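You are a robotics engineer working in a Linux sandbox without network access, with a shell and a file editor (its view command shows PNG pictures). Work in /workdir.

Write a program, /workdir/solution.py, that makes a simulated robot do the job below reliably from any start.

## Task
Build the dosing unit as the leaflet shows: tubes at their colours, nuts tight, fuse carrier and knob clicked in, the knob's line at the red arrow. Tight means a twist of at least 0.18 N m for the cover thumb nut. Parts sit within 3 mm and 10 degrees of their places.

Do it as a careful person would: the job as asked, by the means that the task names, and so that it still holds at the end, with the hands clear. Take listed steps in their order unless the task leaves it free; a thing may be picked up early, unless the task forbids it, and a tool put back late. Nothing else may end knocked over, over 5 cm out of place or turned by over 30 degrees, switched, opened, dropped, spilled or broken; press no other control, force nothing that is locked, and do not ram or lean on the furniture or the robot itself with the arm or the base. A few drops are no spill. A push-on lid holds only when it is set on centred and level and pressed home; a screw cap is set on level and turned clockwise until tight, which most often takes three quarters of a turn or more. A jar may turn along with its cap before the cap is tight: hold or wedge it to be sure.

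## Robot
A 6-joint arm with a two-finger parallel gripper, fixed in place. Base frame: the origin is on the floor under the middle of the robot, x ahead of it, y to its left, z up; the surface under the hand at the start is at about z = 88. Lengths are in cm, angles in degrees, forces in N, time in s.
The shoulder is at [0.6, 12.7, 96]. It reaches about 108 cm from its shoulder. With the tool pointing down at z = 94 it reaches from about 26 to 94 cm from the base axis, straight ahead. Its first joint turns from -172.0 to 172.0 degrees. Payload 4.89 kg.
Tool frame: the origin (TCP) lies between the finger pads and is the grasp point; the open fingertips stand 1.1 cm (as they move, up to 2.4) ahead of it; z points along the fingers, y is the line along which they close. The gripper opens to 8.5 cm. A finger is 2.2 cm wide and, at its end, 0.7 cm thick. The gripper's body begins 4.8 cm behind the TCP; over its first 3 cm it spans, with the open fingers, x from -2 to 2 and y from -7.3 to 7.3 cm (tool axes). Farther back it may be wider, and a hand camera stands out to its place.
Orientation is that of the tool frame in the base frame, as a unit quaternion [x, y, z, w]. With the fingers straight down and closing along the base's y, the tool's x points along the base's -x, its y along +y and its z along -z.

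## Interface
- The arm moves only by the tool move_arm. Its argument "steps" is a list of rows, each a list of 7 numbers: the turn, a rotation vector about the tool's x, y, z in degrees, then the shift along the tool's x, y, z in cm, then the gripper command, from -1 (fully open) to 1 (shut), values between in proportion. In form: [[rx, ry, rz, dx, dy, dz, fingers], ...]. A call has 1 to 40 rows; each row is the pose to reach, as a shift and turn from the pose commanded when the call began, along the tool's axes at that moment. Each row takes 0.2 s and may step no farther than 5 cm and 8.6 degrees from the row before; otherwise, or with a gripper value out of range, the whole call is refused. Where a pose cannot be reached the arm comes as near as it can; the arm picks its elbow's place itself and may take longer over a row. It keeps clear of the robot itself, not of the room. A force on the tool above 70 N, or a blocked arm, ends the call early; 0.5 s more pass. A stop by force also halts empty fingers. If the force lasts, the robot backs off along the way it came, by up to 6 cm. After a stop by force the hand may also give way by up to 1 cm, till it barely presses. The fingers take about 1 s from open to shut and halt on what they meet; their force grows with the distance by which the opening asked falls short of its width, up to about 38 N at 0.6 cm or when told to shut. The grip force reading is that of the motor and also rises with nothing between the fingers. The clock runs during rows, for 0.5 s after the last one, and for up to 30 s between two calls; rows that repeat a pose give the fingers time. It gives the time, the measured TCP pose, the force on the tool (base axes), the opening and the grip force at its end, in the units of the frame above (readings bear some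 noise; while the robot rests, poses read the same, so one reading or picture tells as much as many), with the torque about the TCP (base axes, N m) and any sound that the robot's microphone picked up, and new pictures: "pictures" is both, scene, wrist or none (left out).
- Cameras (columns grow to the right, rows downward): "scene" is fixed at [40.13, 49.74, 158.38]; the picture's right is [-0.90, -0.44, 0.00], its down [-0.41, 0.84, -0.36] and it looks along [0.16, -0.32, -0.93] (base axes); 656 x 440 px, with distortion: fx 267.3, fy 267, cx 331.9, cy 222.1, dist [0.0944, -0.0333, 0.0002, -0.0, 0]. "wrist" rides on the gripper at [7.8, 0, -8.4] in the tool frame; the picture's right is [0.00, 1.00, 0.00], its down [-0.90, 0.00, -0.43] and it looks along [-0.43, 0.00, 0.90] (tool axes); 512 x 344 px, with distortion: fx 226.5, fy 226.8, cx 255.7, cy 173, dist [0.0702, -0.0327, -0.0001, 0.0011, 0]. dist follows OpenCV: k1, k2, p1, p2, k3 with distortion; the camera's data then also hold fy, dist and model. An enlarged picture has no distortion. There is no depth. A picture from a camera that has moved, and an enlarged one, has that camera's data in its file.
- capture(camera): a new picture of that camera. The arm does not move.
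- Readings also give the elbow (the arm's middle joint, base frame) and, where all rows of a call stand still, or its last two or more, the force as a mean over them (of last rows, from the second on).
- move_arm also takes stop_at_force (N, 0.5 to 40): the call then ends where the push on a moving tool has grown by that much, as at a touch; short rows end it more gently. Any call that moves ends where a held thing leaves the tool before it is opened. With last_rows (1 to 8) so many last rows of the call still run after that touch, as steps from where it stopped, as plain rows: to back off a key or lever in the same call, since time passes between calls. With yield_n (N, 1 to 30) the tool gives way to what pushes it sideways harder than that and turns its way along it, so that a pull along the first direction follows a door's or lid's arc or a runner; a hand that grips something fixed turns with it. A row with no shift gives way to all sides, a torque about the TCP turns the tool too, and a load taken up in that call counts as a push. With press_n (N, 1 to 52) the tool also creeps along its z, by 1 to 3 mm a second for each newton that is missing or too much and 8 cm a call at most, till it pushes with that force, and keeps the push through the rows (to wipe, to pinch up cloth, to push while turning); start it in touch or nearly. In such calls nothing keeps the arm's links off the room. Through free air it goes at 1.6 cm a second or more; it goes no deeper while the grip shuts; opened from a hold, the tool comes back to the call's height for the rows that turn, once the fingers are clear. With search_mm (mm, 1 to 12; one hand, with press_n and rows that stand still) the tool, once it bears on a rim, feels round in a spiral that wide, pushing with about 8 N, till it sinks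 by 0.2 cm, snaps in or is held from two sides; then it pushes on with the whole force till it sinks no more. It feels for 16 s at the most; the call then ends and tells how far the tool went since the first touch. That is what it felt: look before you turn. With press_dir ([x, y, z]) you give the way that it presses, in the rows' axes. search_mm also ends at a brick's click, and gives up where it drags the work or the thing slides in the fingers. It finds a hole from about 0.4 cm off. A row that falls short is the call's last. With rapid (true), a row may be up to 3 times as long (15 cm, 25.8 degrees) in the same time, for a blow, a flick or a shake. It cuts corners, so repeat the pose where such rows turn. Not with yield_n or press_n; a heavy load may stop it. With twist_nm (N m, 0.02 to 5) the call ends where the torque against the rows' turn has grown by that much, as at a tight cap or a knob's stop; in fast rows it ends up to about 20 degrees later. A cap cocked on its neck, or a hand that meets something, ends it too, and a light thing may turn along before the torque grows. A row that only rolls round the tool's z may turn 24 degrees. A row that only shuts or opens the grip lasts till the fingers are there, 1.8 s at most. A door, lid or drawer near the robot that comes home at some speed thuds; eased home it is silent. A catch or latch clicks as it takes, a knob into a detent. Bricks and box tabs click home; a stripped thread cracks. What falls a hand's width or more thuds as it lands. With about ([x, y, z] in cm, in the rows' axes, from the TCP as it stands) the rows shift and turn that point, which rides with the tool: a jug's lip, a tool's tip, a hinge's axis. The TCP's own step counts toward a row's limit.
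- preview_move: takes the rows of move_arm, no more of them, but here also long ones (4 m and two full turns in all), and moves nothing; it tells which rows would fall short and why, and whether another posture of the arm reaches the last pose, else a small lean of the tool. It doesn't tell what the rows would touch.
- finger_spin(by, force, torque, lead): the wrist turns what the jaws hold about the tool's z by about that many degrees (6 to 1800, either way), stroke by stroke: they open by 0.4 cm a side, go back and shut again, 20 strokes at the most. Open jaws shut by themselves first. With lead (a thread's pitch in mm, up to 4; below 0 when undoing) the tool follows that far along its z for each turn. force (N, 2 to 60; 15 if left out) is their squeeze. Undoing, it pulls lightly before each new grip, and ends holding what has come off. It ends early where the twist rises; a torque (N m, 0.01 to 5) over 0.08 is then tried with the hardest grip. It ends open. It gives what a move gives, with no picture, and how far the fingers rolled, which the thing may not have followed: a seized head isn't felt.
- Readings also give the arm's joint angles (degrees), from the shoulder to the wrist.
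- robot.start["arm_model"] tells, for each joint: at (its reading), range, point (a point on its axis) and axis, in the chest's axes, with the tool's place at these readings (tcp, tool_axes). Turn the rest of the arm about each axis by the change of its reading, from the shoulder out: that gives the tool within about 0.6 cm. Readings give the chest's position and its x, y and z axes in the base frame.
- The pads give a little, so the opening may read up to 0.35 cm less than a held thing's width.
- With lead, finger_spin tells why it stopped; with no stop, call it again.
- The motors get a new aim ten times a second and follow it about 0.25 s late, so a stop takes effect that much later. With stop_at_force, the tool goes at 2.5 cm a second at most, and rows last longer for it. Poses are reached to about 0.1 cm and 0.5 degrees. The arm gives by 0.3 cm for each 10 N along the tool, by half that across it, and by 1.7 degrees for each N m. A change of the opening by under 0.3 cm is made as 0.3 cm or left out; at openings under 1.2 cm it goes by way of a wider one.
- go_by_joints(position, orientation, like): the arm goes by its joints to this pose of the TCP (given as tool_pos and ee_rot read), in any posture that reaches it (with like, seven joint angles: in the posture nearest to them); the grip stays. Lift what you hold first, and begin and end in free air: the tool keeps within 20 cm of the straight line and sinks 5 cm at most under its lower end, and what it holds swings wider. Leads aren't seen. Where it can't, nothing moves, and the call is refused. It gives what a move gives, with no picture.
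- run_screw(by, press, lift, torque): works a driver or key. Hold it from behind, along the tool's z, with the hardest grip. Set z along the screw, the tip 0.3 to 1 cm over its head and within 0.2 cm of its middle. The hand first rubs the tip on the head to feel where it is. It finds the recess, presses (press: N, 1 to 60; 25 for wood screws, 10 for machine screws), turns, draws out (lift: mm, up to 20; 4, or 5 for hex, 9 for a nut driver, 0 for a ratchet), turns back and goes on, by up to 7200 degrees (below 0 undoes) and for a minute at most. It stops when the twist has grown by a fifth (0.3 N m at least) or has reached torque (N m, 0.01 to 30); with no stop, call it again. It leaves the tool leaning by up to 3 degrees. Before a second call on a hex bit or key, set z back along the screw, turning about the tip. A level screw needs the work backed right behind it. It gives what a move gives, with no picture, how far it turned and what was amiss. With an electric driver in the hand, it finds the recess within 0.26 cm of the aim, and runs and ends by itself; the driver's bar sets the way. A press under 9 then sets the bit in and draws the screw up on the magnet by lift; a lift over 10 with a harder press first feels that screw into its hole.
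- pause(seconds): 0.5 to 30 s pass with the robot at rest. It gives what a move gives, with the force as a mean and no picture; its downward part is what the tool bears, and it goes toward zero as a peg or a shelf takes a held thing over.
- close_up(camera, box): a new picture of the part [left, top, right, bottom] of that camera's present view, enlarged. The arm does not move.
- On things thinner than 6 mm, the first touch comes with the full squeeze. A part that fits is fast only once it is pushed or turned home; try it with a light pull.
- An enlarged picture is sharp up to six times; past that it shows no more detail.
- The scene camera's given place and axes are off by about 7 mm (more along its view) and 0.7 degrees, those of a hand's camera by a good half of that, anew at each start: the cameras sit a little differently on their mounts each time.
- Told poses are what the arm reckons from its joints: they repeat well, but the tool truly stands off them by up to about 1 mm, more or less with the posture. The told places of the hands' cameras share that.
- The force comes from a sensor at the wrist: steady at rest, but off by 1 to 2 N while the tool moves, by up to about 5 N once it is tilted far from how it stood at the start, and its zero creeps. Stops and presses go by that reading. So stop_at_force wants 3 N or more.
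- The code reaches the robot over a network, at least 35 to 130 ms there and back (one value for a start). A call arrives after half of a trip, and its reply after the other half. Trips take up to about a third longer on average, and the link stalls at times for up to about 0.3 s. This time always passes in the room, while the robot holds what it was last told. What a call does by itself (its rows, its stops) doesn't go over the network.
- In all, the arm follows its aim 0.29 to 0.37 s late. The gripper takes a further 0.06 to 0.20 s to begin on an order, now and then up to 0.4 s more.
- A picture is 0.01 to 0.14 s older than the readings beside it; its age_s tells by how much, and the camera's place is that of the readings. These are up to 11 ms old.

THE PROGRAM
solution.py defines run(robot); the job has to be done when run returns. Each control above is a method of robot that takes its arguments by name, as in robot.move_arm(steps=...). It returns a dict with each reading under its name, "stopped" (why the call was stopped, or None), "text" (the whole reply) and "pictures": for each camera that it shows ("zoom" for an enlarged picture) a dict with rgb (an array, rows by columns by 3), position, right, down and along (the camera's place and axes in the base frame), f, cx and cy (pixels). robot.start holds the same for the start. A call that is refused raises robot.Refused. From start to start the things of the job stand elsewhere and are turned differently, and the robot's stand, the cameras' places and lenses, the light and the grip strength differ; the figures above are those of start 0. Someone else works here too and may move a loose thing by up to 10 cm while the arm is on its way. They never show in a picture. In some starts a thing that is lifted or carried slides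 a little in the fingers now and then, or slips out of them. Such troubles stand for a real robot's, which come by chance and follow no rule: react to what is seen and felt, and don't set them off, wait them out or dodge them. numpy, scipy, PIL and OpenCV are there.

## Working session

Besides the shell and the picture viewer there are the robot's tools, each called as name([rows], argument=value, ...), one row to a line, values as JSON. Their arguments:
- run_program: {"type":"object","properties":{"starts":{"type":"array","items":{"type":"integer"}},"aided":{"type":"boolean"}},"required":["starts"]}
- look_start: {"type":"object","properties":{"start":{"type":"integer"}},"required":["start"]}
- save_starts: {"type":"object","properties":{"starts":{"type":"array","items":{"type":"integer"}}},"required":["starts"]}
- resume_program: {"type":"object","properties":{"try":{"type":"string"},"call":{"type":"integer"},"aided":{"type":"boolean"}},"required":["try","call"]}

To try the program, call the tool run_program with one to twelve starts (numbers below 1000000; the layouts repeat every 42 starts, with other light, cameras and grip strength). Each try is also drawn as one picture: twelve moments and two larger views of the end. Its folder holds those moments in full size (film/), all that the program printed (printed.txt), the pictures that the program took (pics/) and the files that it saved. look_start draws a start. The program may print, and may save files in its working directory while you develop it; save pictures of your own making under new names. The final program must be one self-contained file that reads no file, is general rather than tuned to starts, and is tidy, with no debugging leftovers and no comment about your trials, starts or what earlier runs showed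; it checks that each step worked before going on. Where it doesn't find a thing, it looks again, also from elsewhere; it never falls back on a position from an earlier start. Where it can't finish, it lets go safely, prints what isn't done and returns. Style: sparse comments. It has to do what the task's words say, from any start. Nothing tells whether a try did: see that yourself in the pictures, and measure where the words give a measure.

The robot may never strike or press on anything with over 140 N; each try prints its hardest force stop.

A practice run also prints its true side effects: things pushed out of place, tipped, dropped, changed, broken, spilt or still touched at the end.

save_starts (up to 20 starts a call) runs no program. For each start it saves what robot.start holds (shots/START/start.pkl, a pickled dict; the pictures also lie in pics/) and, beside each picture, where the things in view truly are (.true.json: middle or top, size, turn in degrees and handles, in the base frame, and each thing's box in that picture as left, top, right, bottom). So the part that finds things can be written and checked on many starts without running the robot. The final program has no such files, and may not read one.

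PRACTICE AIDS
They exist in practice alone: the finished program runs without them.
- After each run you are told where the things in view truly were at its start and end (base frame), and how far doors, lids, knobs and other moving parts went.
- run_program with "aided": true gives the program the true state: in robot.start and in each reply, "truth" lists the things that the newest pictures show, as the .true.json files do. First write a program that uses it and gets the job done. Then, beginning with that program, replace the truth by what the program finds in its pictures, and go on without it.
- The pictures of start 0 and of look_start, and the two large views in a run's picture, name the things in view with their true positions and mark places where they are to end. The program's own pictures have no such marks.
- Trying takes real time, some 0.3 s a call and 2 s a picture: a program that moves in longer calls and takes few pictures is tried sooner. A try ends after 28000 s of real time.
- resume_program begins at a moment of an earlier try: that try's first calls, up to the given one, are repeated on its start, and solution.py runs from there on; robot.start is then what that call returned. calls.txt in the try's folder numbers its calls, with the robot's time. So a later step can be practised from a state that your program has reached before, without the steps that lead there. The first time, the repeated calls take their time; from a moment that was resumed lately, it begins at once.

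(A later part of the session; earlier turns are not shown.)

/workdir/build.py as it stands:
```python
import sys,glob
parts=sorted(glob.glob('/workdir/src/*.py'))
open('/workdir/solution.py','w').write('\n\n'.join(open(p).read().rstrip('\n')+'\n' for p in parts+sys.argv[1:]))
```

```bash
cd /workdir && cat src/d_arm.py src/e_bench.py
```

```text
# ---------------------------------------------------------------- the arm

SHOULDER = (6.0, 0.0, 96.0)
OPEN, ROLL_LIMIT = 8.5, 168


def down(position, yaw, lean=0.0):
    """The tool pointing down, leaning towards `yaw`, which is where its camera looks."""
    return shift(*position) @ turn('z', yaw) @ turn('y', 180 - lean)


def backed(pose, distance):
    """This pose drawn back as steeply upward as the fingers allow."""
    return shift(*distance * unit((0, 0, 1) - pose[2, 1] * pose[:3, 1])) @ pose


def posture(poses, shoulder):
    """For tool poses: the arm's spare reach, its last joint's angle, and the middles of its wrist joints."""
    x, z = poses[..., :3, 0], poses[..., :3, 2]
    wrist = poses[..., :3, 3] - 24.2 * z
    out = wrist - shoulder
    swing = np.arctan2(out[..., 1], out[..., 0]) - np.arcsin(13.33 / np.maximum(norm(out[..., :2]), 14))
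    side = np.stack([-np.sin(swing), np.cos(swing), 0 * swing], -1)
    link = unit(np.cross(z, side))
    joints = np.stack([wrist, wrist - 10 * link, wrist - 10 * link - 13.33 * side], -2)
    roll = np.degrees(np.arctan2((np.cross(x, link) * z).sum(-1), -(link * x).sum(-1)))
    return 81.7 - norm(joints[..., 2, :] - shoulder), roll, joints


class Arm:
    """The robot, with all poses in the frame `origin`; `slack` leads from the tool's measured pose to its aim."""

    def __init__(self, robot):
        self.robot, self.reply, self.asked = robot, robot.start, OPEN
        self.origin, self.mount, self.slack, self.heard = np.eye(4), np.eye(4), np.eye(4), ''
        self.lens = View(robot.capture(camera='wrist')['pictures']['wrist'])
        self.camera = inv(self.pose) @ self.lens.camera

    @property
    def pose(self):
        axes = Rotation.from_quat(self.reply['ee_rot']).as_rotvec(degrees=True)
        return inv(self.origin) @ from_vector(np.r_[self.reply['tool_pos'], axes])

    @property
    def shoulder(self):
        return apply(inv(self.origin), SHOULDER)

    @property
    def width(self):
        return self.reply['gripper_width']

    @property
    def yaw(self):
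        return heading(self.pose[:, 1]) - 90

    @property
    def roll(self):
        return self.reply['joint angles'][-1]

    def send(self, steps, width=None, **options):
        """Runs steps of shift and turn; tells whether nothing stopped them."""
        self.asked = self.asked if width is None else width
        command = float(np.clip(1 - 2 * self.asked / OPEN, -1, 1))
        aim = self.pose @ self.slack @ from_vector(steps[-1])
        self.reply = self.robot.move_arm(steps=[[*np.roll(step, 3).tolist(), command] for step in steps], **options)
        self.heard += ' '.join(line for line in self.reply['text'].splitlines() if line.startswith('heard'))
        arrived = not self.reply['stopped'] and within(self.pose, aim, 0.3, 2)
        self.slack = from_vector(0.8 * arrived * to_vector(inv(self.pose) @ aim))
        return not self.reply['stopped']

    def move(self, *goals, width=None, step=4.5, rest=0, **options):
        """Moves in straight lines through the goals; tells whether nothing stopped it."""
        path = [self.pose @ self.slack]
        for goal in goals or path[:]:
            v = to_vector(inv(path[-1]) @ goal)
            n = int(max(norm(v[:3]) / step, norm(v[3:]) / 8)) + 1
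            path += [path[-1] @ from_vector(v * (k + 1) / n) for k in range(n)]
        now, later, back = path[1:35], path[35:], inv(path[0])
        if not self.send([to_vector(back @ pose) for pose in now + now[-1:] * rest], width, **options):
            return False
        if not within(self.pose, now[-1], 2.5, 5):
            return False
        return not later or self.move(*later, step=step, rest=rest, **options)

    def spin(self, degrees, width, step=23, lead=0.0, **options):
        """Sets the opening, then rolls about the tool's axis, advancing by `lead` each turn."""
        angles = np.linspace(0, degrees, int(abs(degrees) / step) + 2)
        return self.send([[0, 0, lead * a / 360, 0, 0, a] for a in angles], width, **options)

    def twist(self):
        """The torque about the vertical, at rest."""
        self.reply = self.robot.pause(seconds=0.5)
        return self.reply['wrist_torque'][2]

    def look(self, point=None, radius=None, blockers=()):
        """A picture from the wrist, enlarged about a point if one is given."""
        size = self.lens.size
        box = 0, 0, *size
        if point is not None:
            self.lens.camera = self.pose @ self.camera @ self.mount
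            depth = max(apply(inv(self.lens.camera), point)[2], 1)
            half = size * np.clip(radius * self.lens.f / depth / size[1], 1 / 12, 1 / 2)
            middle = np.clip(self.lens.project(point), half, size - half)
            box = *(middle - half), *(middle + half)
        picture = self.robot.close_up(camera='wrist', box=[float(v) for v in box])['pictures']['zoom']
        return View(picture, self.origin, self.mount, [(hand(self.width), self.pose), *blockers])

    def overview(self):
        height, width = self.robot.start['pictures']['scene']['rgb'].shape[:2]
        return View(self.robot.close_up(camera='scene', box=[0, 0, width, height])['pictures']['zoom'], self.origin)
# ---------------------------------------------------------------- finding the parts


class Part:
    def __init__(self, kind, pose, support=1.0):
        self.kind, self.pose, self.support = kind, pose, support
        self.at, self.model, self.astray = apply(pose, kind.middle), (kind.solids, pose), False

    @property
    def sure(self):
        return self.support > (0.79 if self.kind.name == 'roller' else 0.62)

    def covers(self, point, margin=0.5):
        return norm((apply(self.pose, self.kind.sparse) - point)[:, :2]).min() < margin


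def ground(points, margin=0.0):
    xy = points[..., :2]
    over = [((xy > box.lo[:2] - margin) & (xy < box.hi[:2] + margin)).all(-1) for box in (CASE, BOARD)]
    return np.select(over, (0, MAT), TABLE)


def tippings(kind, pose):
    """How a flat part at this level pose may come to rest aslant, on an edge or on its own bumps."""
    points = apply(pose, kind.dense[::13])
    middle = points.mean(0)
    rows, poses = np.c_[(points - middle)[:, :2], np.ones(len(points))], []
    for margin, share in ((0, 0), (0, 0.5), (0.7, 0)):
        floor = ground(points, margin)
        weight = [*share * rows[floor == floor.min(), :2].mean(0), 1]
        a, b, rise = linprog(weight, -rows, points[:, 2] - floor, bounds=(None, None)).x
        slanted = from_vector(np.r_[middle + (0, 0, rise), np.degrees([b, -a, 0])]) @ shift(*-middle) @ pose
        if 0.02 < np.hypot(a, b) < 0.5 and not any(within(slanted, other, 0.1, 1) for other in poses):
            poses.append(slanted)
    return poses


def distinct(scored, count):
    poses = []
    for _, pose in scored:
        if len(poses) < count and not any(within(pose, other, 1, 30) for other in poses):
            poses.append(pose)
    return poses


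def rectangles(dx, dy, step):
    corners = np.c_[rectangle(0, 0, dx, dy), np.zeros(4)]
    return [loop(apply(turn('z', yaw), corners)[:, :2], 0, 0.2) for yaw in range(0, 180, step)]


class Finder:
    def __init__(self, white):
        self.white = white

    def tint(self, kind, view, point):
        """How much of the picture about this point has the kind's colour."""
        radius = (2.6 if kind.name == 'cover' else 0.55) * view.scale(point)
        ring = np.clip(view.project(point) + arc(0, 0, 0, radius, 1)[:, :2], 0, view.size - 1)
        return tinted(sample(view.smooth, ring[None]) / self.white, kind.colour).mean()

    def spill(self, kind, view, point):
        """The same just beyond the outline of a part that is there."""
        ring = point + (kind.radius + 0.25) * unit(np.cross(point - view.eye, arc(0, 0, 0, 1, 0.15)[:, :3]))
        return tinted(view.colours(ring) / self.white, kind.colour).mean()

    def leads(self, kind, view, known, astray):
        """Pixels where a part of this kind may be, besides the known ones."""
        if not kind.grey:
            mask = np.uint8(tinted(view.smooth / self.white, kind.colour))
            for part in known:
                hull = cv2.convexHull(np.int32(np.clip(view.project(apply(part.pose, kind.sparse)), -999, 999)))
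                cv2.polylines(cv2.fillConvexPoly(mask, hull, 0), [hull], True, 0, int(0.6 * view.scale(part.at)) + 1)
            _, _, stats, middles = cv2.connectedComponentsWithStats(mask)
            return [middle for middle, area in zip(middles[1:], stats[1:, cv2.CC_STAT_AREA])
                    if area > (4 if kind.flat else 0.7) * view.scale(view.on_plane(middle, MAT)) ** 2]
        if kind.flat:
            shapes, rise, share = [(rectangles(4.7, 4.2, 4) + rectangles(4.5, 4, 4), 0.25)], 0.3, 0.6 if astray else 0.8
        else:
            shapes, rise, share = [([arc(0, 0, 0, kind.size, 0.1)], 0.25)], kind.height, 0.5
            shapes += [(rectangles(kind.size, kind.height / 2, 15), 0.36)] * astray
        points = [point for z in [MAT + rise] + [3] * astray for outlines, least in shapes
                  for point in spot_outlines(view, outlines, z, least) if self.tint(kind, view, point) > share]
        pixels = [view.project(point + (0, 0, kind.middle[2] - rise)) for point in points]
        return [pixel for k, pixel in enumerate(pixels) if all(norm(pixel - other) > 7 for other in pixels[:k])]

    def examine(self, kind, view, lead, astray):
        """The part resting on a level top that best explains the picture about a lead."""
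        pixel, found = view.project(lead), []
        rests = [(kind.upright, kind.looks), (kind.lying, kind.side)] + [(kind.inverted, kind.looks)] * astray
        for floor, (rest, yaws) in itertools.product([MAT, TABLE] + [0] * astray, rests):
            at = view.on_plane(pixel, floor + apply(rest, kind.middle)[2])
            if not len(yaws) or floor not in (ground(at, -1), ground(at, 1)):
                continue
            poses = [shift(*at[:2], floor) @ turn('z', yaw) @ rest for yaw in yaws]
            if kind.flat:
                found += self.fit_flat(kind, view, distinct(scan(kind.solids, poses, view, 1.5, 0.3), 4))
                continue
            for pose in distinct(scan(kind.solids, poses, view, 1.05), 2):
                pose = fit(kind.solids, pose, view, [0.3, 0.3, 0.02, 0.1, 0.1, 10], frame=pose @ inv(rest))
                if floor in (ground(apply(pose, kind.middle), margin) for margin in (-0.6, 0.6)):
                    found.append(pose)
        return self.likeliest(kind, view, found)

    def examine_anyhow(self, kind, view, lead, relief, guesses):
        """The same for a part that may lie tilted, upside down or on other things."""
        poses, scored = list(guesses), scan_all_turns(kind, view, lead)
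        for low, high, count in ((0, 25, 3), (25, 120, 3), (120, 180, 2)):
            poses += distinct([found for found in scored if low <= tilt(found[1]) <= high], count)
        for rest in (kind.upright, kind.inverted) if kind.flat and ground(lead, 3) == 0 else ():
            on_housing = shift(*view.on_plane(view.project(lead), 2.7))
            poses += distinct(scan(kind.solids, [on_housing @ turn('z', yaw) @ rest for yaw in kind.looks], view, 4, 0.2), 4)
        for reach in (0.8, 0.5, 0.25) if kind.flat else (0.3, 0.2):
            poses = [fit(kind.solids, pose, view, [0.5, 0.5, 0.5, 8, 8, 8], reach, pose @ shift(*kind.middle)) for pose in poses]
        if len(kind.looks) == 1:
            poses = [pose @ turn('z', heading(pose[2]) - 90) for pose in poses]
        clouds = apply_each(np.array(poses), kind.sparse)
        return self.likeliest(kind, view, [pose for pose, points in zip(poses, clouds)
                                           if relief.bears(points) and view.sees(points).mean() > 0.6])

    def likeliest(self, kind, view, poses):
        """A part that is upside down, or a ring seen side on, shows fewer of its marks and has to fit better."""
        parts = [Part(kind, np.eye(4), 0)]
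        for pose in (pose @ twin for pose in poses for twin in kind.twins):
            part, points = Part(kind, pose, view.support(kind.solids, pose)), apply(pose, kind.sparse)
            side_on = kind.plain and abs(unit(view.eye - part.at) @ pose[:3, 2]) < 0.25
            if side_on:
                part.support -= 0.11 * kind.size
            elif tilt(pose) > 120:
                part.support -= 0.04 if kind.flat or kind.name == 'nut' else 0.1
            buried = np.any([box.contains(points + (0, 0, 0.4)) for box in (CASE, *EQUIPMENT)], 0).mean()
            stands_out = kind.count > 1 or kind.flat or self.spill(kind, view, part.at) < 0.15
            if self.tint(kind, view, part.at) > 0.35 and stands_out and buried < 0.25:
                parts.append(part)
        return max(parts, key=lambda part: part.support)

    @staticmethod
    def fit_flat(kind, view, level):
        poses = []
        for pose in level:
            for rest in [pose] + tippings(kind, pose):
                seen = view.on_plane(view.project(pose[:3, 3]), rest[2, 3])
                poses += [shift(*seen - rest[:3, 3]) @ rest @ turn('z', yaw) for yaw in (-3, 0, 3)]
        poses = distinct(scan(kind.solids, poses, view, 0.6, 0.2), 2) if poses else []
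        for reach in (0.5, 0.25):
            poses = [fit(kind.solids, pose, view, [0.3, 0.3, 0.2, 2, 2, 3], reach) for pose in poses]
        return poses
```

```bash
cd /workdir && cat tmp/t4.py; echo ------; cat tmp/t15.py; echo -----; cat load.py; echo ----; cat ev.py; cat seg.sh; cat ed.py; cat dev.py
```

```text
exec(open('/workdir/load.py').read())
import types,json
from lay2 import frame
J=Job.__new__(Job); J.loose=[]; J.fitted=[]; J.held=None; J.failed=[]
def desc(T): return f'y{wrap(heading(T[:,1])-90):.0f}t{180-tilt(T):.0f}'
seats={'rotor':shift(0,0,.06),'roller':shift(1.8,0,.41),'nut':shift(STUD,0,2.9),'knob':shift(*KNOB_AT,.2),'fuse':shift(*FUSE_AT),'cover':shift(0,-11.8,2.6),'blue tube':shift(0,0,.8)}
def parts_of(s):
    U=true_unit(s); out=[]
    for t in frame(s)[2]:
        n={'rotor':'rotor','roller':'roller','cartridge':'blue tube','cover':'cover','nut':'nut'}[t['name'].split()[-1]]; k=KINDS[n]
        c=apply(inv(U),t['centre']); yaw=t['yaw']-heading(U[:,0])+90
        mid=(k.dense.min(0)+k.dense.max(0))/2
        P=shift(*c[:2],ground(c))@turn('z',yaw)@shift(-mid[0],0,0)
        if k.flat and abs(c[2]-mid[2]-P[2,3])>.09:
            T=tippings(k,P)
            if T: P=min(T,key=lambda T:abs(apply(T,mid)[2]-c[2]))
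        out.append(Part(k,P))
    return U,out
if __name__=='__main__':
  for s in range(42):
    U,J.loose=parts_of(s); J.arm=types.SimpleNamespace(shoulder=apply(inv(U),SHOULDER),pose=down((0,0,12),0),origin=U)
    for part in J.loose:
        k=part.kind; seat=seats[k.name]; t=time.time()
        p=J.choose([part],[seat@turn('z',a) for a in FITTINGS[k.name.split()[-1]].turns])
        if p is NO_PLAN: print(s,k.name,part.at.round(1),f'yaw{heading(part.pose[:,0]):.0f} t{tilt(part.pose):.0f} NONE')
        elif p.cost>4.5 or not within(p.goal,seat,1,360): print(s,k.name,part.at.round(1),f'yaw{heading(part.pose[:,0]):.0f} t{tilt(part.pose):.0f} w{p.width} c{p.cost:.1f} {desc(part.pose@p.grip)}',within(p.goal,seat,1,360),f'{time.time()-t:.0f}s')
------
exec(open('/workdir/tmp/t4.py').read().split("if __name__")[0])
def setup(s):
    U,_=parts_of(s); J.arm=types.SimpleNamespace(shoulder=apply(inv(U),SHOULDER),pose=down((0,0,12),0),origin=U); print('shoulder',J.arm.shoulder)
def show(tag,part,seat):
    part.astray=True; t=time.time(); p=J.choose([part],[seat@turn('z',a) for a in FITTINGS[part.kind.name.split()[-1]].turns]); t1=time.time()
    d=None
    if p is NO_PLAN: J.loose=[part]; d=plan_drag(J.relief(part),J.relief(),part,[]); J.loose=[]
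    print(tag,part.kind.name,part.at,'NONE' if p is NO_PLAN else f'w{p.width} c{p.cost:.1f} {desc(part.pose@p.grip)} T{tilt(p.goal):.0f} tip{apply(p.grip,(0,0,fingertip(p.width)))}',f'{t1-t:.0f}s', d and (desc(d[0]),d[1].round(1)),f'{time.time()-t1:.0f}s')
def posed(kind,origin,mid):
    k=KINDS[kind]; z=unit(np.array(mid)-origin); x=unit(np.cross(z,(0,0,1.))); T=np.eye(4); T[:3,:3]=np.c_[x,np.cross(z,x),z]; T[:3,3]=origin; return Part(k,T)
if __name__=='__main__':
  for s in map(int,sys.argv[1:]):
    setup(s)
    show('a',posed('nut',(20.55,-3.57,-4.87),(20.08,-3.21,-4.2)),seats['nut'])
    show('b',posed('nut',(20.43,-3.6,-4.75),(19.98,-3.23,-4.07)),seats['nut'])
    show('c',posed('knob',(20.21,1.17,-4.58),(19.77,2.03,-3.96)),seats['knob'])
    show('d',posed('knob',(20.47,1.16,-4.95),(20.08,2.08,-4.38)),seats['knob'])
    for n,x in (('nut',20.1),('knob',20.1),('roller',19.95),('fuse',19.9),('roller',20.6)):
        for y in (10,-18):
            show('lying',Part(KINDS[n],shift(x,y,TABLE+.2*(n in('nut','knob')))@turn('z',90)@KINDS[n].lying),seats[n])
-----
import glob,sys
sys.path.insert(0,'/workdir'); sys.path.insert(0,'/workdir/tmp')
for _p in sorted(glob.glob('/workdir/src/*.py'))+['/workdir/dev.py']:
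    exec(compile(open(_p).read(),_p,'exec'))
from mont import mont
def undist(p):
    K=np.array([[p['f'],0,p['cx']],[0,p['fy'],p['cy']],[0,0,1]]); K2=K.copy(); K2[1,1]=p['f']
    return {**p,'rgb':cv2.undistort(p['rgb'],K,np.array(p['dist']),None,K2)}
def true_unit(s):
    from lay2 import frame
    R,o,t,a=frame(s%42)
    return shift(*o,94)@turn('z',a)@shift(-3.55,2.04)
def toolT(e):
    T=shift(*e['p']); T[:3,:3]=Rotation.from_quat(e['q']).as_matrix(); return T
def survey(run):
    L=pickle.load(open(run+'/log.pkl','rb')); info=[e for e in L if 'unit' in e][0]; U,M=info['unit'],info['mount']
    import os; f=run.replace('runs/','tmp/cal_')+'.pkl'
    if os.path.exists(f): U,M=pickle.load(open(f,'rb'))
    es=[e for e in L if e.get('cam')=='wrist' and 'dist' not in e['pic']]
    return U,M,[View(e['pic'],U,M,[(hand(e['w']),inv(U)@toolT(e))]) for e in es],es
def truths(es,U):
    seen={}
    for e in es:
        for t in e['truth'] or []:
            if 'centre' in t: seen[(t['name'],tuple(np.round(t['centre'],0)))]={**t,'u':apply(inv(U),t['centre'])}
    return [t for k,t in sorted(seen.items())]
def getwhite(v,U):
    P=(grid([-10.3,-9.3],[-15,-12,-9,-2,0,2,9,12,15],[0]))
    return np.median(sample(v.smooth,v.project(P[v.sees(P)])[None])[0],0)
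def records(run):
    with open(f'/workdir/runs/{run}/views.pkl','rb') as f:
        while True:
            try: yield pickle.load(f)
            except EOFError: return
def viewof(r):
    C=r['camera']
    return View(dict(rgb=cv2.imdecode(r['png'],1),position=C[:3,3],right=C[:3,0],down=C[:3,1],along=C[:3,2],f=r['f'],cx=r['centre'][0],cy=r['centre'][1]),
                blockers=[(hand(r['w']),r['tool']),(UNIT,np.eye(4))]+[(KINDS[n].solids,p) for n,p in r['fitted']])
import types
ARM=types.SimpleNamespace(shoulder=np.array([-68,5,2.]),origin=np.eye(4))
----
import sys,glob,re,ast
for f in sorted(glob.glob(f'runs/{sys.argv[1]}_*/log.txt')):
    l=open(f).read().strip().split('\n')[-1]
    m=re.search(r'\[.*\]',l); ev=ast.literal_eval(m.group(0)) if m else []; out=[]
    for e in ev:
        n,t=e.split(':',1)
        if out and out[-1][1]==t: out[-1][2]+=1
        else: out.append([n,t,1])
    print(f.split('/')[1],l[:m.start()] if m else l[:100],l[m.end():] if m else '','\n   ',' | '.join(f'{n}:{t}'+(f' x{c}' if c>1 else '') for n,t,c in out))
#!/bin/bash
# seg.sh run from to : log lines between calls
awk -v a=$2 -v b=$3 '/^  #/{n=substr($1,2)+0} n>=a && n<=b' runs/$1/log.txt | sed -e 's/the force on the tool changed by as much as was asked/F/' -e 's/ ([0-9]*s)//' -e 's/  */ /g' | cut -c1-${4:-170}
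def sub(p, a, b):
    p=p if '.' in p else __import__('glob').glob(f'/workdir/src/{p}_*.py')[0]
    s=open(p).read(); assert a in s, (p, a[:60]); open(p,'w').write(s.replace(a,b))
def between(p, a, b, new):
    p=p if '.' in p else __import__('glob').glob(f'/workdir/src/{p}_*.py')[0]
    s=open(p).read(); i=s.index(a); j=s.index(b,i) if b else len(s); open(p,'w').write(s[:i]+new+s[j:])
# ---- dev helpers (not part of the final program)
import pickle, time
np.set_printoptions(suppress=True, linewidth=170, precision=2)
def overlay(view, items, z=2, tag=''):
    im = cv2.resize(view.rgb[:, :, ::-1], None, fx=z, fy=z, interpolation=cv2.INTER_CUBIC)
    for solids, pose in items:
        e = view.outline(solids, pose); e = e[view.sees(apply(pose, e[:, :3]))]
        if not len(e): continue
        tol = 0.6 + 0.02 * view.scale(pose[:3, 3])
        uv, n = view.normals(e, pose); d, s = view.offsets(uv, n, 2 * tol)
        for p, h in zip(uv, (s > 0) & (abs(d) < tol)):
            cv2.circle(im, tuple((((p + .5) * z - .5) * 16).round().astype(int)), 20, (0, 255, 0) if h else (0, 0, 255), -1, cv2.LINE_AA, 4)
    cv2.putText(im, tag, (4, im.shape[0] - 12), 0, 1.3, (255, 0, 255), 3)
    return im
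```

```bash
cd /workdir && export OMP_NUM_THREADS=1 OPENBLAS_NUM_THREADS=1 && (timeout 560 python3 tmp/t4.py > tmp/t4.out 2>&1 &  timeout 560 python3 -u tmp/t15.py 41 > tmp/t15.out 2>&1; wait); cat tmp/t4.out; cat tmp/t15.out
```

```text
2 cover [ 17.  -33.9  -4.5] yaw180 t0 w3 c6.9 y0t10 False 1s
7 cover [ 19.8 -33.2  -4.7] yaw23 t11 w1.2 c5.6 y-67t28 True 0s
8 cover [ 19.7 -33.8  -4.7] yaw104 t11 w1.2 c18.6 y-166t49 False 1s
12 cover [ 19.3 -33.6  -4.6] yaw28 t11 w1.2 c13.6 y118t41 False 1s
13 rotor [ 8.8 14.  -3.4] yaw89 t0 w4.1 c7.0 y-1t10 False 2s
16 rotor [ 8.4 12.4 -3.4] yaw-75 t0 w4.1 c7.4 y15t10 False 2s
17 cover [ 20.  -31.6  -4.6] yaw-16 t11 w3 c7.2 y-16t3 False 1s
20 rotor [ 9.  -8.2 -3.4] yaw-88 t0 w4.1 c6.2 y2t0 False 2s
21 rotor [ 8.9 -2.  -3.4] yaw-112 t0 w4.1 c7.1 y-22t10 False 2s
21 cover [ 16.4 -34.   -4.5] yaw123 t0 w3 c10.3 y-57t30 False 1s
22 cover [ 19.1 -37.7  -4.5] yaw112 t0 w3 c8.1 y-68t10 False 1s
23 cover [ 19.1 -34.2  -4.5] yaw44 t11 w1.2 c4.9 y-46t24 True 0s
24 rotor [ 8.7 -2.3 -3.4] yaw83 t0 w4.1 c7.0 y-7t10 False 2s
25 rotor [ 9.5  2.4 -3.4] yaw-70 t0 w1.6 c4.8 y-70t30 True 0s
26 cover [ 20.1 -35.5  -4.6] yaw58 t11 w1.2 c12.7 y148t36 False 1s
27 cover [ 20.2 -33.   -4.7] yaw-18 t10 w3 c12.1 y162t35 False 1s
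31 cover [ 19.  -33.   -4.5] yaw172 t0 w3 c7.8 y-8t10 False 1s
36 cover [ 20.3 -32.5  -4.7] yaw6 t12 w3 c9.2 y6t18 False 1s
37 rotor [ 8.9 -6.5 -3.4] yaw103 t0 w4.1 c6.2 y13t0 False 2s
41 cover [ 20.4 -34.2  -4.8] yaw-42 t9 w3 c10.5 y-42t24 False 1s
shoulder [-69.17  -1.3    2.  ]
a nut [20.08 -3.21 -4.2 ] w2.5 c20.5 y-30t13 T0 tip[-0.14  0.81  1.08] 1s None 0s
b nut [19.98 -3.23 -4.07] w2.5 c19.5 y-32t12 T0 tip[-0.13  0.73  1.21] 1s None 0s
c knob [19.77  2.03 -3.96] w2.4 c24.3 y-71t13 T0 tip[0.13 0.47 1.79] 1s None 0s
d knob [20.08  2.08 -4.38] w2.8463321129867056 c44.1 y0t10 T60 tip[ 0.16 -0.01  0.81] 8s None 0s
lying nut [20.1  10.   -4.48] w1.4 c30.9 y0t20 T90 tip[-0.09  0.23  0.7 ] 2s None 0s
lying nut [ 20.1  -18.    -4.48] w1.4 c50.8 y0t20 T90 tip[ 0.15 -0.04  0.7 ] 8s None 0s
lying knob [20.1  10.   -4.55] w1.8 c31.0 y0t20 T90 tip[-0.09  0.23  0.9 ] 2s None 0s
lying knob [ 20.1  -18.    -4.55] w1.8 c60.1 y0t20 T90 tip[0.1 0.3 0.9] 26s None 0s
lying roller [19.95 10.   -5.1 ] w1.67 c32.1 y0t20 T90 tip[-0.46  0.1   0.83] 2s None 0s
lying roller [ 19.95 -18.    -5.1 ] w1.67 c66.2 y-180t30 T90 tip[-0.3   0.12  0.83] 26s None 0s
lying fuse [19.9  10.   -5.16] w2.45 c32.0 y0t20 T90 tip[-0.46  0.1   1.23] 4s None 0s
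lying fuse [ 19.9  -18.    -5.16] NONE 32s ('y0t15', array([-0.6,  2.4,  0. ])) 18s
lying roller [20.6 10.  -5.1] w1.67 c32.8 y0t20 T90 tip[0.1  0.3  0.83] 2s None 0s
lying roller [ 20.6 -18.   -5.1] w1.6400000000000001 c71.6 y-180t30 T90 tip[0.38 0.14 0.85] 26s None 0s
```

```bash
cd /workdir && cat src/a_geom.py src/b_models.py
```

```text
"""Builds the dosing unit. Lengths are in cm, poses are 4x4 matrices."""
import collections
import contextlib
import functools
import itertools

import cv2
import numpy as np
from scipy import ndimage, sparse
from scipy.optimize import linprog
from scipy.spatial.transform import Rotation

# ---------------------------------------------------------------- geometry


def shift(x=0.0, y=0.0, z=0.0):
    T = np.eye(4)
    T[:3, 3] = x, y, z
    return T


def turn(axis, degrees):
    T = np.eye(4)
    i, j = {'x': (1, 2), 'y': (2, 0), 'z': (0, 1)}[axis]
    T[i, i] = T[j, j] = np.cos(np.radians(degrees))
    T[j, i] = np.sin(np.radians(degrees))
    T[i, j] = -T[j, i]
    return T


def from_vector(v):
    T = shift(*v[:3])
    T[:3, :3] = Rotation.from_rotvec(v[3:], degrees=True).as_matrix()
    return T


def to_vector(T):
    return np.r_[T[:3, 3], Rotation.from_matrix(T[:3, :3]).as_rotvec(degrees=True)]


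def inv(T):
    return np.linalg.inv(T)


def apply(T, points):
    return np.asarray(points, float) @ T[:3, :3].T + T[:3, 3]


def apply_each(poses, points):
    return points @ np.swapaxes(poses[..., :3, :3], -1, -2) + poses[..., None, :3, 3]


def norm(v):
    return np.linalg.norm(v, axis=-1)


def unit(v):
    return v / (norm(v)[..., None] + 1e-12)


def wrap(degrees, period=360):
    return (degrees + period / 2) % period - period / 2


def heading(v):
    return np.degrees(np.arctan2(v[1], v[0]))


def tilt(T):
    return np.degrees(np.arccos(np.clip(T[..., 2, 2], -1, 1)))


def apart(a, b):
    """The distance and the angle between two poses."""
    return norm(to_vector(inv(a) @ b).reshape(2, 3))


def within(a, b, distance, angle):
    return np.all(apart(a, b) < (distance, angle))


def grid(*axes):
    return np.stack(np.meshgrid(*axes, indexing='ij'), -1).reshape(-1, len(axes))


def span(reach, step):
    return np.arange(-round(reach / step), round(reach / step) + 1) * step


# ---------------------------------------------------------------- solids and their edges


def segment(a, b, step):
    """Edge samples are rows of a point and its tangent."""
    a, b = np.array(a, float), np.array(b, float)
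    n = max(1, round(norm(b - a) / step))
    t = (np.arange(n)[:, None] + 0.5) / n
    return np.c_[a + t * (b - a), np.tile(unit(b - a), (n, 1))]


def arc(x, y, z, r, step, half_angle=np.pi):
    n = max(10, round(2 * half_angle * r / step))
    a = ((np.arange(n) + 0.5) / n * 2 - 1) * half_angle
    return np.c_[x + r * np.cos(a), y + r * np.sin(a), z + 0 * a, -np.sin(a), np.cos(a), 0 * a]


def loop(corners, z, step):
    corners = np.c_[corners, np.full(len(corners), z)]
    return np.vstack([segment(a, b, step) for a, b in zip(corners, np.roll(corners, -1, 0))])


def bend(y, z, r, front, step):
    legs = [segment((front, y + s * r, z), (0, y + s * r, z), step) for s in (-1, 1)]
    return np.vstack(legs + [arc(0, y, z, r, step, np.pi / 2)])


def flanks(path, r, eye):
    """The two outlines of a round bar along a path."""
    side = r * unit(np.cross(path[:, 3:], eye - path[:, :3]))
    return np.vstack([np.c_[path[:, :3] + s * side, s * path[:, 3:]] for s in (-1, 1)])


class Box:
    def __init__(self, x, y, z, fillet=0.0, drawn=True):
        self.lo, self.hi = np.sort(np.array([x, y, z], float)).T
        self.fillet, self.drawn = fillet, drawn

    def holds(self, points):
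        return np.ones(points.shape[:-1], bool)

    def contains(self, points):
        return ((points > self.lo) & (points < self.hi)).all(-1) & self.holds(points)

    def cloud(self, step):
        points = grid(*(np.linspace(a + 0.03, b - 0.03, int((b - a) / step) + 2) for a, b in zip(self.lo, self.hi)))
        return points[self.holds(points)]

    def edges(self, eye, step):
        ends, out = np.array([self.lo + self.fillet, self.hi - self.fillet]), []
        for k, i, j in itertools.product(range(3), (0, 1), (0, 1)):
            a, b = (ends[np.roll([e, i, j], k), range(3)] for e in (0, 1))
            outward = np.roll([0, 2 * i - 1, 2 * j - 1], k)
            normal = unit(outward)
            if np.sum(outward * (eye - a) > 0) == 1:
                normal = unit(np.cross(b - a, eye - a))
                normal *= np.sign(normal @ outward)
            out.append(segment(a + self.fillet * normal, b + self.fillet * normal, step))
        return np.vstack(out)


class Cylinder(Box):
    def __init__(self, r, z, at=(0, 0), bore=0.0, drawn=True):
        super().__init__((at[0] - r, at[0] + r), (at[1] - r, at[1] + r), z, drawn=drawn)
        self.at, self.r, self.bore = np.array(at, float), r, bore

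    def holds(self, points):
        d = norm(points[..., :2] - self.at)
        return (d < self.r - 0.02) & (d > self.bore + 0.02)

    def edges(self, eye, step):
        low, high = self.lo[2], self.hi[2]
        out = [arc(*self.at, z, self.r, step) for z in (low, high)]
        out.append(flanks(segment((*self.at, low), (*self.at, high), step), self.r, eye))
        if self.bore:
            out += [arc(*self.at, z, self.bore, step / 2) for z in (low, high)]
        return np.vstack(out)


class Wall(Box):
    """A U-shaped wall, open towards -x."""

    def __init__(self, y, radii, front, z):
        super().__init__((front, radii[1]), (y - radii[1], y + radii[1]), z)
        self.y, self.radii = y, radii

    def holds(self, points):
        d = np.hypot(np.maximum(points[..., 0], 0), points[..., 1] - self.y)
        return (d > self.radii[0] + 0.01) & (d < self.radii[1] - 0.01)

    def edges(self, eye, step):
        return np.vstack([bend(self.y, z, r, self.lo[0], step) for r in self.radii for z in (self.lo[2], self.hi[2])])


class Mark:
    """A flat outline."""
    drawn = True

    def __init__(self, corners, z):
        self.corners, self.z = np.array(corners, float), z

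    def edges(self, eye, step):
        return loop(self.corners, self.z, step / 2)


def rectangle(x, y, dx, dy):
    return [(x - dx, y - dy), (x + dx, y - dy), (x + dx, y + dy), (x - dx, y + dy)]


class Knurl(Cylinder):
    def __init__(self, r, root, teeth, z, bore=0.0, phase=0.0):
        super().__init__(r, z, bore=bore)
        a = np.radians(phase + (np.arange(teeth)[:, None] + [-0.37, -0.143, 0.143, 0.37]).ravel() * 360 / teeth)
        self.corners = np.tile([root, r, r, root], teeth)[:, None] * np.c_[np.cos(a), np.sin(a)]

    def edges(self, eye, step):
        low, high = self.lo[2], self.hi[2]
        if abs(eye[2] - (low + high) / 2) < 0.25 * norm(eye):
            return super().edges(eye, step)
        near = high if eye[2] > high else low
        out = [loop(self.corners, near, step), flanks(segment((0, 0, low), (0, 0, high), step), self.r, eye)]
        return np.vstack(out + [arc(0, 0, near, self.bore, step / 3)] * bool(self.bore))


class Hose(Wall):
    def __init__(self, radius, r, front, z):
        super().__init__(0, (radius - r, radius + r), front, (z - r, z + r))
        self.radius, self.r, self.z = radius, r, z

    def holds(self, points):
        d = np.hypot(np.maximum(points[..., 0], 0), points[..., 1]) - self.radius
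        return np.hypot(d, points[..., 2] - self.z) < self.r - 0.03

    def edges(self, eye, step):
        return flanks(bend(0, self.z, self.radius, self.lo[0], step), self.r, eye)


class Ring(Mark):
    def __init__(self, r, z, at=(0, 0)):
        self.r, self.z, self.at = r, z, at

    def edges(self, eye, step):
        return arc(*self.at, self.z, self.r, step / 2)


def bodies(solids):
    return [solid for solid in solids if isinstance(solid, Box)]


def cloud(solids, step):
    return np.vstack([solid.cloud(step) for solid in bodies(solids)])


def hidden(solids, points, eye):
    """Which points these solids hide from the eye."""
    solids, ray, out = bodies(solids), eye - points + 1e-9, np.zeros(len(points), bool)
    a, b = (np.array([[s.lo + 0.01 for s in solids], [s.hi - 0.01 for s in solids]])[:, :, None] - points) / ray
    near, far = np.maximum(np.minimum(a, b).max(2), 0), np.minimum(np.maximum(a, b).min(2), 1)
    crossed = (far - near) * norm(ray) > [[1.8 * s.fillet] for s in solids]
    for k in np.flatnonzero(crossed.any(1)):
        hit = crossed[k]
        t = np.linspace(near[k, hit], far[k, hit], 16)[..., None]
        out[hit] |= solids[k].holds(points[hit] + t * ray[hit]).any(0)
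    return out
# ---------------------------------------------------------------- the unit, its parts and the hand
# The unit's frame lies on its top at the middle shaft, with x towards the studs.

PUMPS = (11.8, 0.0, -11.8)
STUD, PIN, LABEL = 4.56, 1.8, -7.6
FUSE_AT, KNOB_AT = (-9.4, 5.9), (-9.4, -5.9)
MAT, TABLE = -4.8, -6.0


def pump(y):
    return [Mark(rectangle(LABEL, y, 0.8, 3.3), 0.024), Cylinder(0.89, (0, 0.06), (0, y)),
            Wall(y, (3.7, 4.2), -4.42, (0, 2.6)), Wall(y, (2.78, 3.7), -4.42, (0, 0.8)),
            Box((-6.24, -4.42), (y - 4.19, y + 4.19), (0, 0.8)), Box((-6.24, -5.98), (y - 4.19, y + 4.19), (0.8, 1.16)),
            Box((-0.4, 0.4), (y - 0.25, y + 0.25), (0.06, 1.96)), Cylinder(0.2, (2.1, 3.1), (0, y)),
            Cylinder(0.63, (0, 2.6), (STUD, y)), Cylinder(0.3, (2.6, 3.92), (STUD, y))]


CASE = Box((-11.38, 5.78), (-17.6, 17.6), (MAT, 0), drawn=False)
UNIT = [solid for y in PUMPS for solid in pump(y)] + [
    Cylinder(1.05, (0, 1.15), FUSE_AT, bore=0.687), Cylinder(0.3, (0.2, 1.37), KNOB_AT),
    Mark([(-7.93, -5.9), (-7.33, -6.19), (-7.33, -5.61)], 0.024), CASE]

ROTOR = [Cylinder(0.83, (0, 2.0)), Mark(rectangle(0, 0, 0.434, 0.284), 2.0)] + [
    solid for s in (-1, 1) for solid in (Box((0.5 * s, 2.4 * s), (-0.6, 0.6), (0, 0.35), 0.06),
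                                         Cylinder(0.25, (0.35, 1.78), (PIN * s, 0)))]
ROLLER = [Cylinder(0.9, (0.03, 1.67), bore=0.284)]
TUBE = [Hose(3.19, 0.44, -4.45, 0.44), Box((-5.84, -4.45), (-3.99, 3.99), (0, 1.65), 0.07)] + [
    Box((-7, -5.84), (2.8 * s, 3.6 * s), (0.05, 0.85), drawn=False) for s in (-1, 1)]
COVER = [Box((-3.995, 5.405), (-4.2, 4.2), (0, 0.3)), Box((-2.89, -1.71), (-1.5, 1.5), (0.2, 1.7), 0.15),
         Mark(rectangle(-2.3, 0, 0.42, 1.38), 0), *(Ring(r, z, (x, 0)) for r, x in ((0.257, 0), (0.364, STUD)) for z in (0, 0.3))]
NUT = [Knurl(1.323, 1.205, 18, (0.35, 1.4), bore=0.33), Cylinder(0.68, (0, 0.35)), Ring(0.35, 0)]
KNOB = [Knurl(1.25, 1.138, 14, (0, 1.8), phase=-3), Mark(rectangle(0.624, 0, 0.431, 0.097), 1.8)]
FUSE = [Cylinder(0.645, (0, 1.2)), Cylinder(0.845, (1.2, 2.45))]

BOARD = Box((-11.95, 19.05), (-40, 40), (TABLE, MAT))
SCALE = [((20.4, 37), (-29.3, -8.8), -5.5), ((19.6, 22), (-25.3, -23), -2), ((21, 37), (-27, -11), -0.5),
         ((22.5, 37), (-26, -12), 5)]
PRINTER = [((17.3, 36), (-58, -40.5), -5.3), ((9.4, 19), (-53.5, -45), -2.6), ((16.5, 19), (-57, -52), 1.5),
           ((18.4, 35), (-55.5, -42.7), 4.3), ((24, 28), (-52, -46), 6.6)]
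LEAFLET = [((x, x + 0.5), (-5, 39), TABLE + 2.2 * (x - 20.8)) for x in np.arange(21.1, 38, 0.5)]
STORES = [((32, 38), (-38.5, -32.5), 0), ((-4, 33), (-80, -61), 4), ((22.5, 45), (43.5, 55), 4),
          ((26, 45), (55, 80), 15), ((1, 26), (54.5, 80), 3), ((-15, 1), (55, 80), -3), ((38, 45), (-80, 80), 40)]
EQUIPMENT = [Box(x, y, (TABLE, top)) for x, y, top in SCALE + PRINTER + LEAFLET + STORES]
SHELF = Box((10.2, 99), (-99, 99), (45.5, 99))


class Hold:
    """Where the pads can bear on a part of this width: along the z of any of `frames`, over `length`."""

    def __init__(self, start, top, width, yaws, tips=(0,), frame=np.eye(4)):
        middle = frame @ shift(*start[:2], (start[2] + top) / 2)
        self.frames = np.array([middle @ turn('z', yaw) @ turn('x', tip) for yaw in yaws for tip in tips])
        self.length, self.width = top - start[2], width


class Kind:
    """A sort of part.

    It is fitted with the first of its `holds`; the others serve to get it out of an awkward place. `looks` are the
    turns at which it looks different, and `side` those when it lies on its side.
    """

    def __init__(self, name, count, solids, colour, holds, looks, side=()):
        self.name, self.count, self.solids, self.colour = name, count, solids, colour
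        self.holds, self.looks, self.side = holds, looks, side
        self.dense, self.sparse = cloud(solids, 0.14), cloud(solids, 0.5)
        self.height, self.size = self.dense[:, 2].max() + 0.03, norm(self.dense[:, :2]).max() + 0.02
        self.middle = np.array([0.7, 0, 0.3]) if solids is COVER else holds[0].frames[0, :3, 3]
        self.flat, self.grey, self.zoom = self.size > 4, colour[2][1] < 0.3, min(self.size + 1.8, 7.5)
        self.plain, self.radius = self.grey and not self.flat, norm(self.sparse - self.middle).max()
        centre = shift(*(solids[0].lo + solids[0].hi) / 2)
        self.tooth_turns = [turn('z', 360 * k / 14) for k in range(1, 14) if solids is KNOB]
        self.twins = [np.eye(4), *self.tooth_turns, *(centre @ turn(axis, 180) @ inv(centre) for axis in 'xyz')]
        self.upright, self.inverted = self.resting(np.eye(4)), self.resting(turn('x', 180))
        self.lying = self.resting(turn('y', -90) @ turn('z', 90))

    def resting(self, turned):
        """The pose at this turn that has the part's middle over the origin and its lowest point level with it."""
        pose = turned @ shift(*-self.middle)
        return shift(z=0.03 - apply(pose, self.dense)[:, 2].min()) @ pose


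def end_hold(height):
    return Hold((0, 0, height / 2 - 0.4), height / 2 + 0.4, height, (0, 90, 180, 270), (90, -90))


def round_holds(low, height, width, yaws):
    return [Hold((0, 0, low), height, width, yaws), end_hold(height)]


# Colours are a hue with its tolerance, then ranges of saturation and of brightness against the unit's case.
TUBE_COLOURS = {'blue': (219, 14, (0.45, 1), (0.2, 2)), 'pink': (339, 12, (0.2, 0.6), (0.3, 2)),
                'yellow': (48, 10, (0.55, 1), (0.3, 2))}
RED = (1, 10, (0.55, 1), (0.1, 2))
AROUND, FINELY = range(0, 360, 15), np.arange(84) * 360 / 84
TUBE_HOLDS = [Hold((-5.145, 0, 0.75), 1.65, 1.4, (-90, 90)), Hold((-5.145, 0, 0.1), 1.2, 7.98, (0, 180)),
              *(Hold((-2.4, y, 0.3), 0.6, 0.85, (0, 180)) for y in (-3.19, 3.19))]
ROTOR_HOLDS = [Hold((0, 0, 0.7), 2, 1.6, (0, 180)), Hold((0, 0, 0.7), 1.8, 4.1, (-90, 90)), Hold((0, 0, 0), 0.35, 4.8, (-90, 90)),
               end_hold(2), *(Hold((x, 0, 0.8), 1.8, 0.5, (0, 180)) for x in (-2.2, 2.2))]
COVER_HOLDS = [Hold((-2.3, 0, 0.7), 1.7, 1.2, (-90, 90)), Hold((-2.3, 0, 0.7), 1.7, 3, (0, 180)),
               Hold((-2.6, 0, 0), 0.3, 8.4, (0, 180))]
KINDS = {kind.name: kind for kind in (
    *(Kind(name + ' tube', 1, TUBE, colour, TUBE_HOLDS, FINELY) for name, colour in TUBE_COLOURS.items()),
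    Kind('rotor', 3, ROTOR, (23, 9, (0.55, 1), (0.1, 2)), ROTOR_HOLDS, range(0, 180, 9)),
    Kind('knob', 1, KNOB, (184, 14, (0.45, 1), (0.1, 2)), round_holds(0.5, 1.8, 2.4, AROUND), FINELY),
    Kind('fuse', 1, FUSE, RED, round_holds(1.5, 2.45, 1.7, AROUND) + [Hold((0, 0, 0), 0.7, 1.3, AROUND)], [0], range(0, 360, 12)),
    Kind('cover', 3, COVER, (190, 55, (0.035, 0.21), (0.3, 2)), COVER_HOLDS, FINELY),
    Kind('nut', 3, NUT, (0, 180, (0, 0.2), (0, 0.45)), round_holds(0.4, 1.4, 2.5, range(0, 360, 20)), range(-8, 9, 4)),
    Kind('roller', 6, ROLLER, (0, 180, (0, 0.14), (0.35, 2)), round_holds(0.8, 1.67, 1.78, AROUND), [0], range(-84, 90, 12)))}


def fingertip(width):
    """How far the fingertips stand ahead of the TCP at this opening."""
    return np.sqrt(5.749 ** 2 - (width / 2 - 0.56) ** 2) - 3.33


def hand(width):
    h, t = width / 2, fingertip(width)
    sides = [(Box((-1.14, 1.14), (s * (h - 0.03), s * (h + 0.8)), (t - 3.8, t + 0.02)),
              Box((-0.75, 0.75), (s * h, s * (h + 1.7)), (t - 5, t - 0.35)),
              Box((-1.5, 1.5), (s * (h + 0.1), s * (h + 2.3)), (t - 7, t - 3.8)),
              Box((-2, 2), (s * h * 0.6, s * 7.3), (-9, t - 5.6))) for s in (-1, 1)]
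    return [*sides[0], *sides[1], Box((-3.8, 3.8), (-3.8, 3.8), (-14, -7.2))]


@functools.lru_cache
def fingers(width):
    """Points of the pads, with their rounded corners, and of the linkage behind them."""
    h, t = width / 2, fingertip(width)
    pad = [Box((-x, x), (h, h + y), (t - 3, t - z)) for x, y, z in ((1.14, 0.68, 0.1), (0.7, 1.3, 0.55))]
    linkage = [(h + 1.4, t - 3), (h + 2.6, t - 4.4), (h + 3.2, t - 4.8), (6.3 + h / 6, -6.5 - h / 2)]
    profile = np.vstack([np.linspace(a, b, n) for a, b, n in zip(linkage, linkage[1:], (4, 2, 9))])
    half = np.vstack([cloud(pad, 0.6), grid(span(0.9, 0.45), [h, h + 0.3, h + 0.6], [t])]
                     + [np.c_[x * np.where(profile[:, 1] > t - 4, 0.75, 1.45), profile] for x in span(1, 0.5)])
    return np.vstack([half, half * (1, -1, 1)])


LENS = (7.7, 0, -8.5)
BODY = cloud([Cylinder(4.2, (-22, -7.5)), Box((-1.5, 1.5), (-2, 2), (-7, -1.8)),
              Box((4, 9.2), (-1.6, 1.6), (-12, -7)), Box((-6.3, -4), (-2, 2), (-14, -9))], 1.8)
```

```bash
cd /workdir && python3 build.py dev.py hooks.py && python3 -c "import ast;ast.parse(open('solution.py').read())" && df -h . | tail -1
```

```text
/dev/vda        252G  4.8G   77G   6% /
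```

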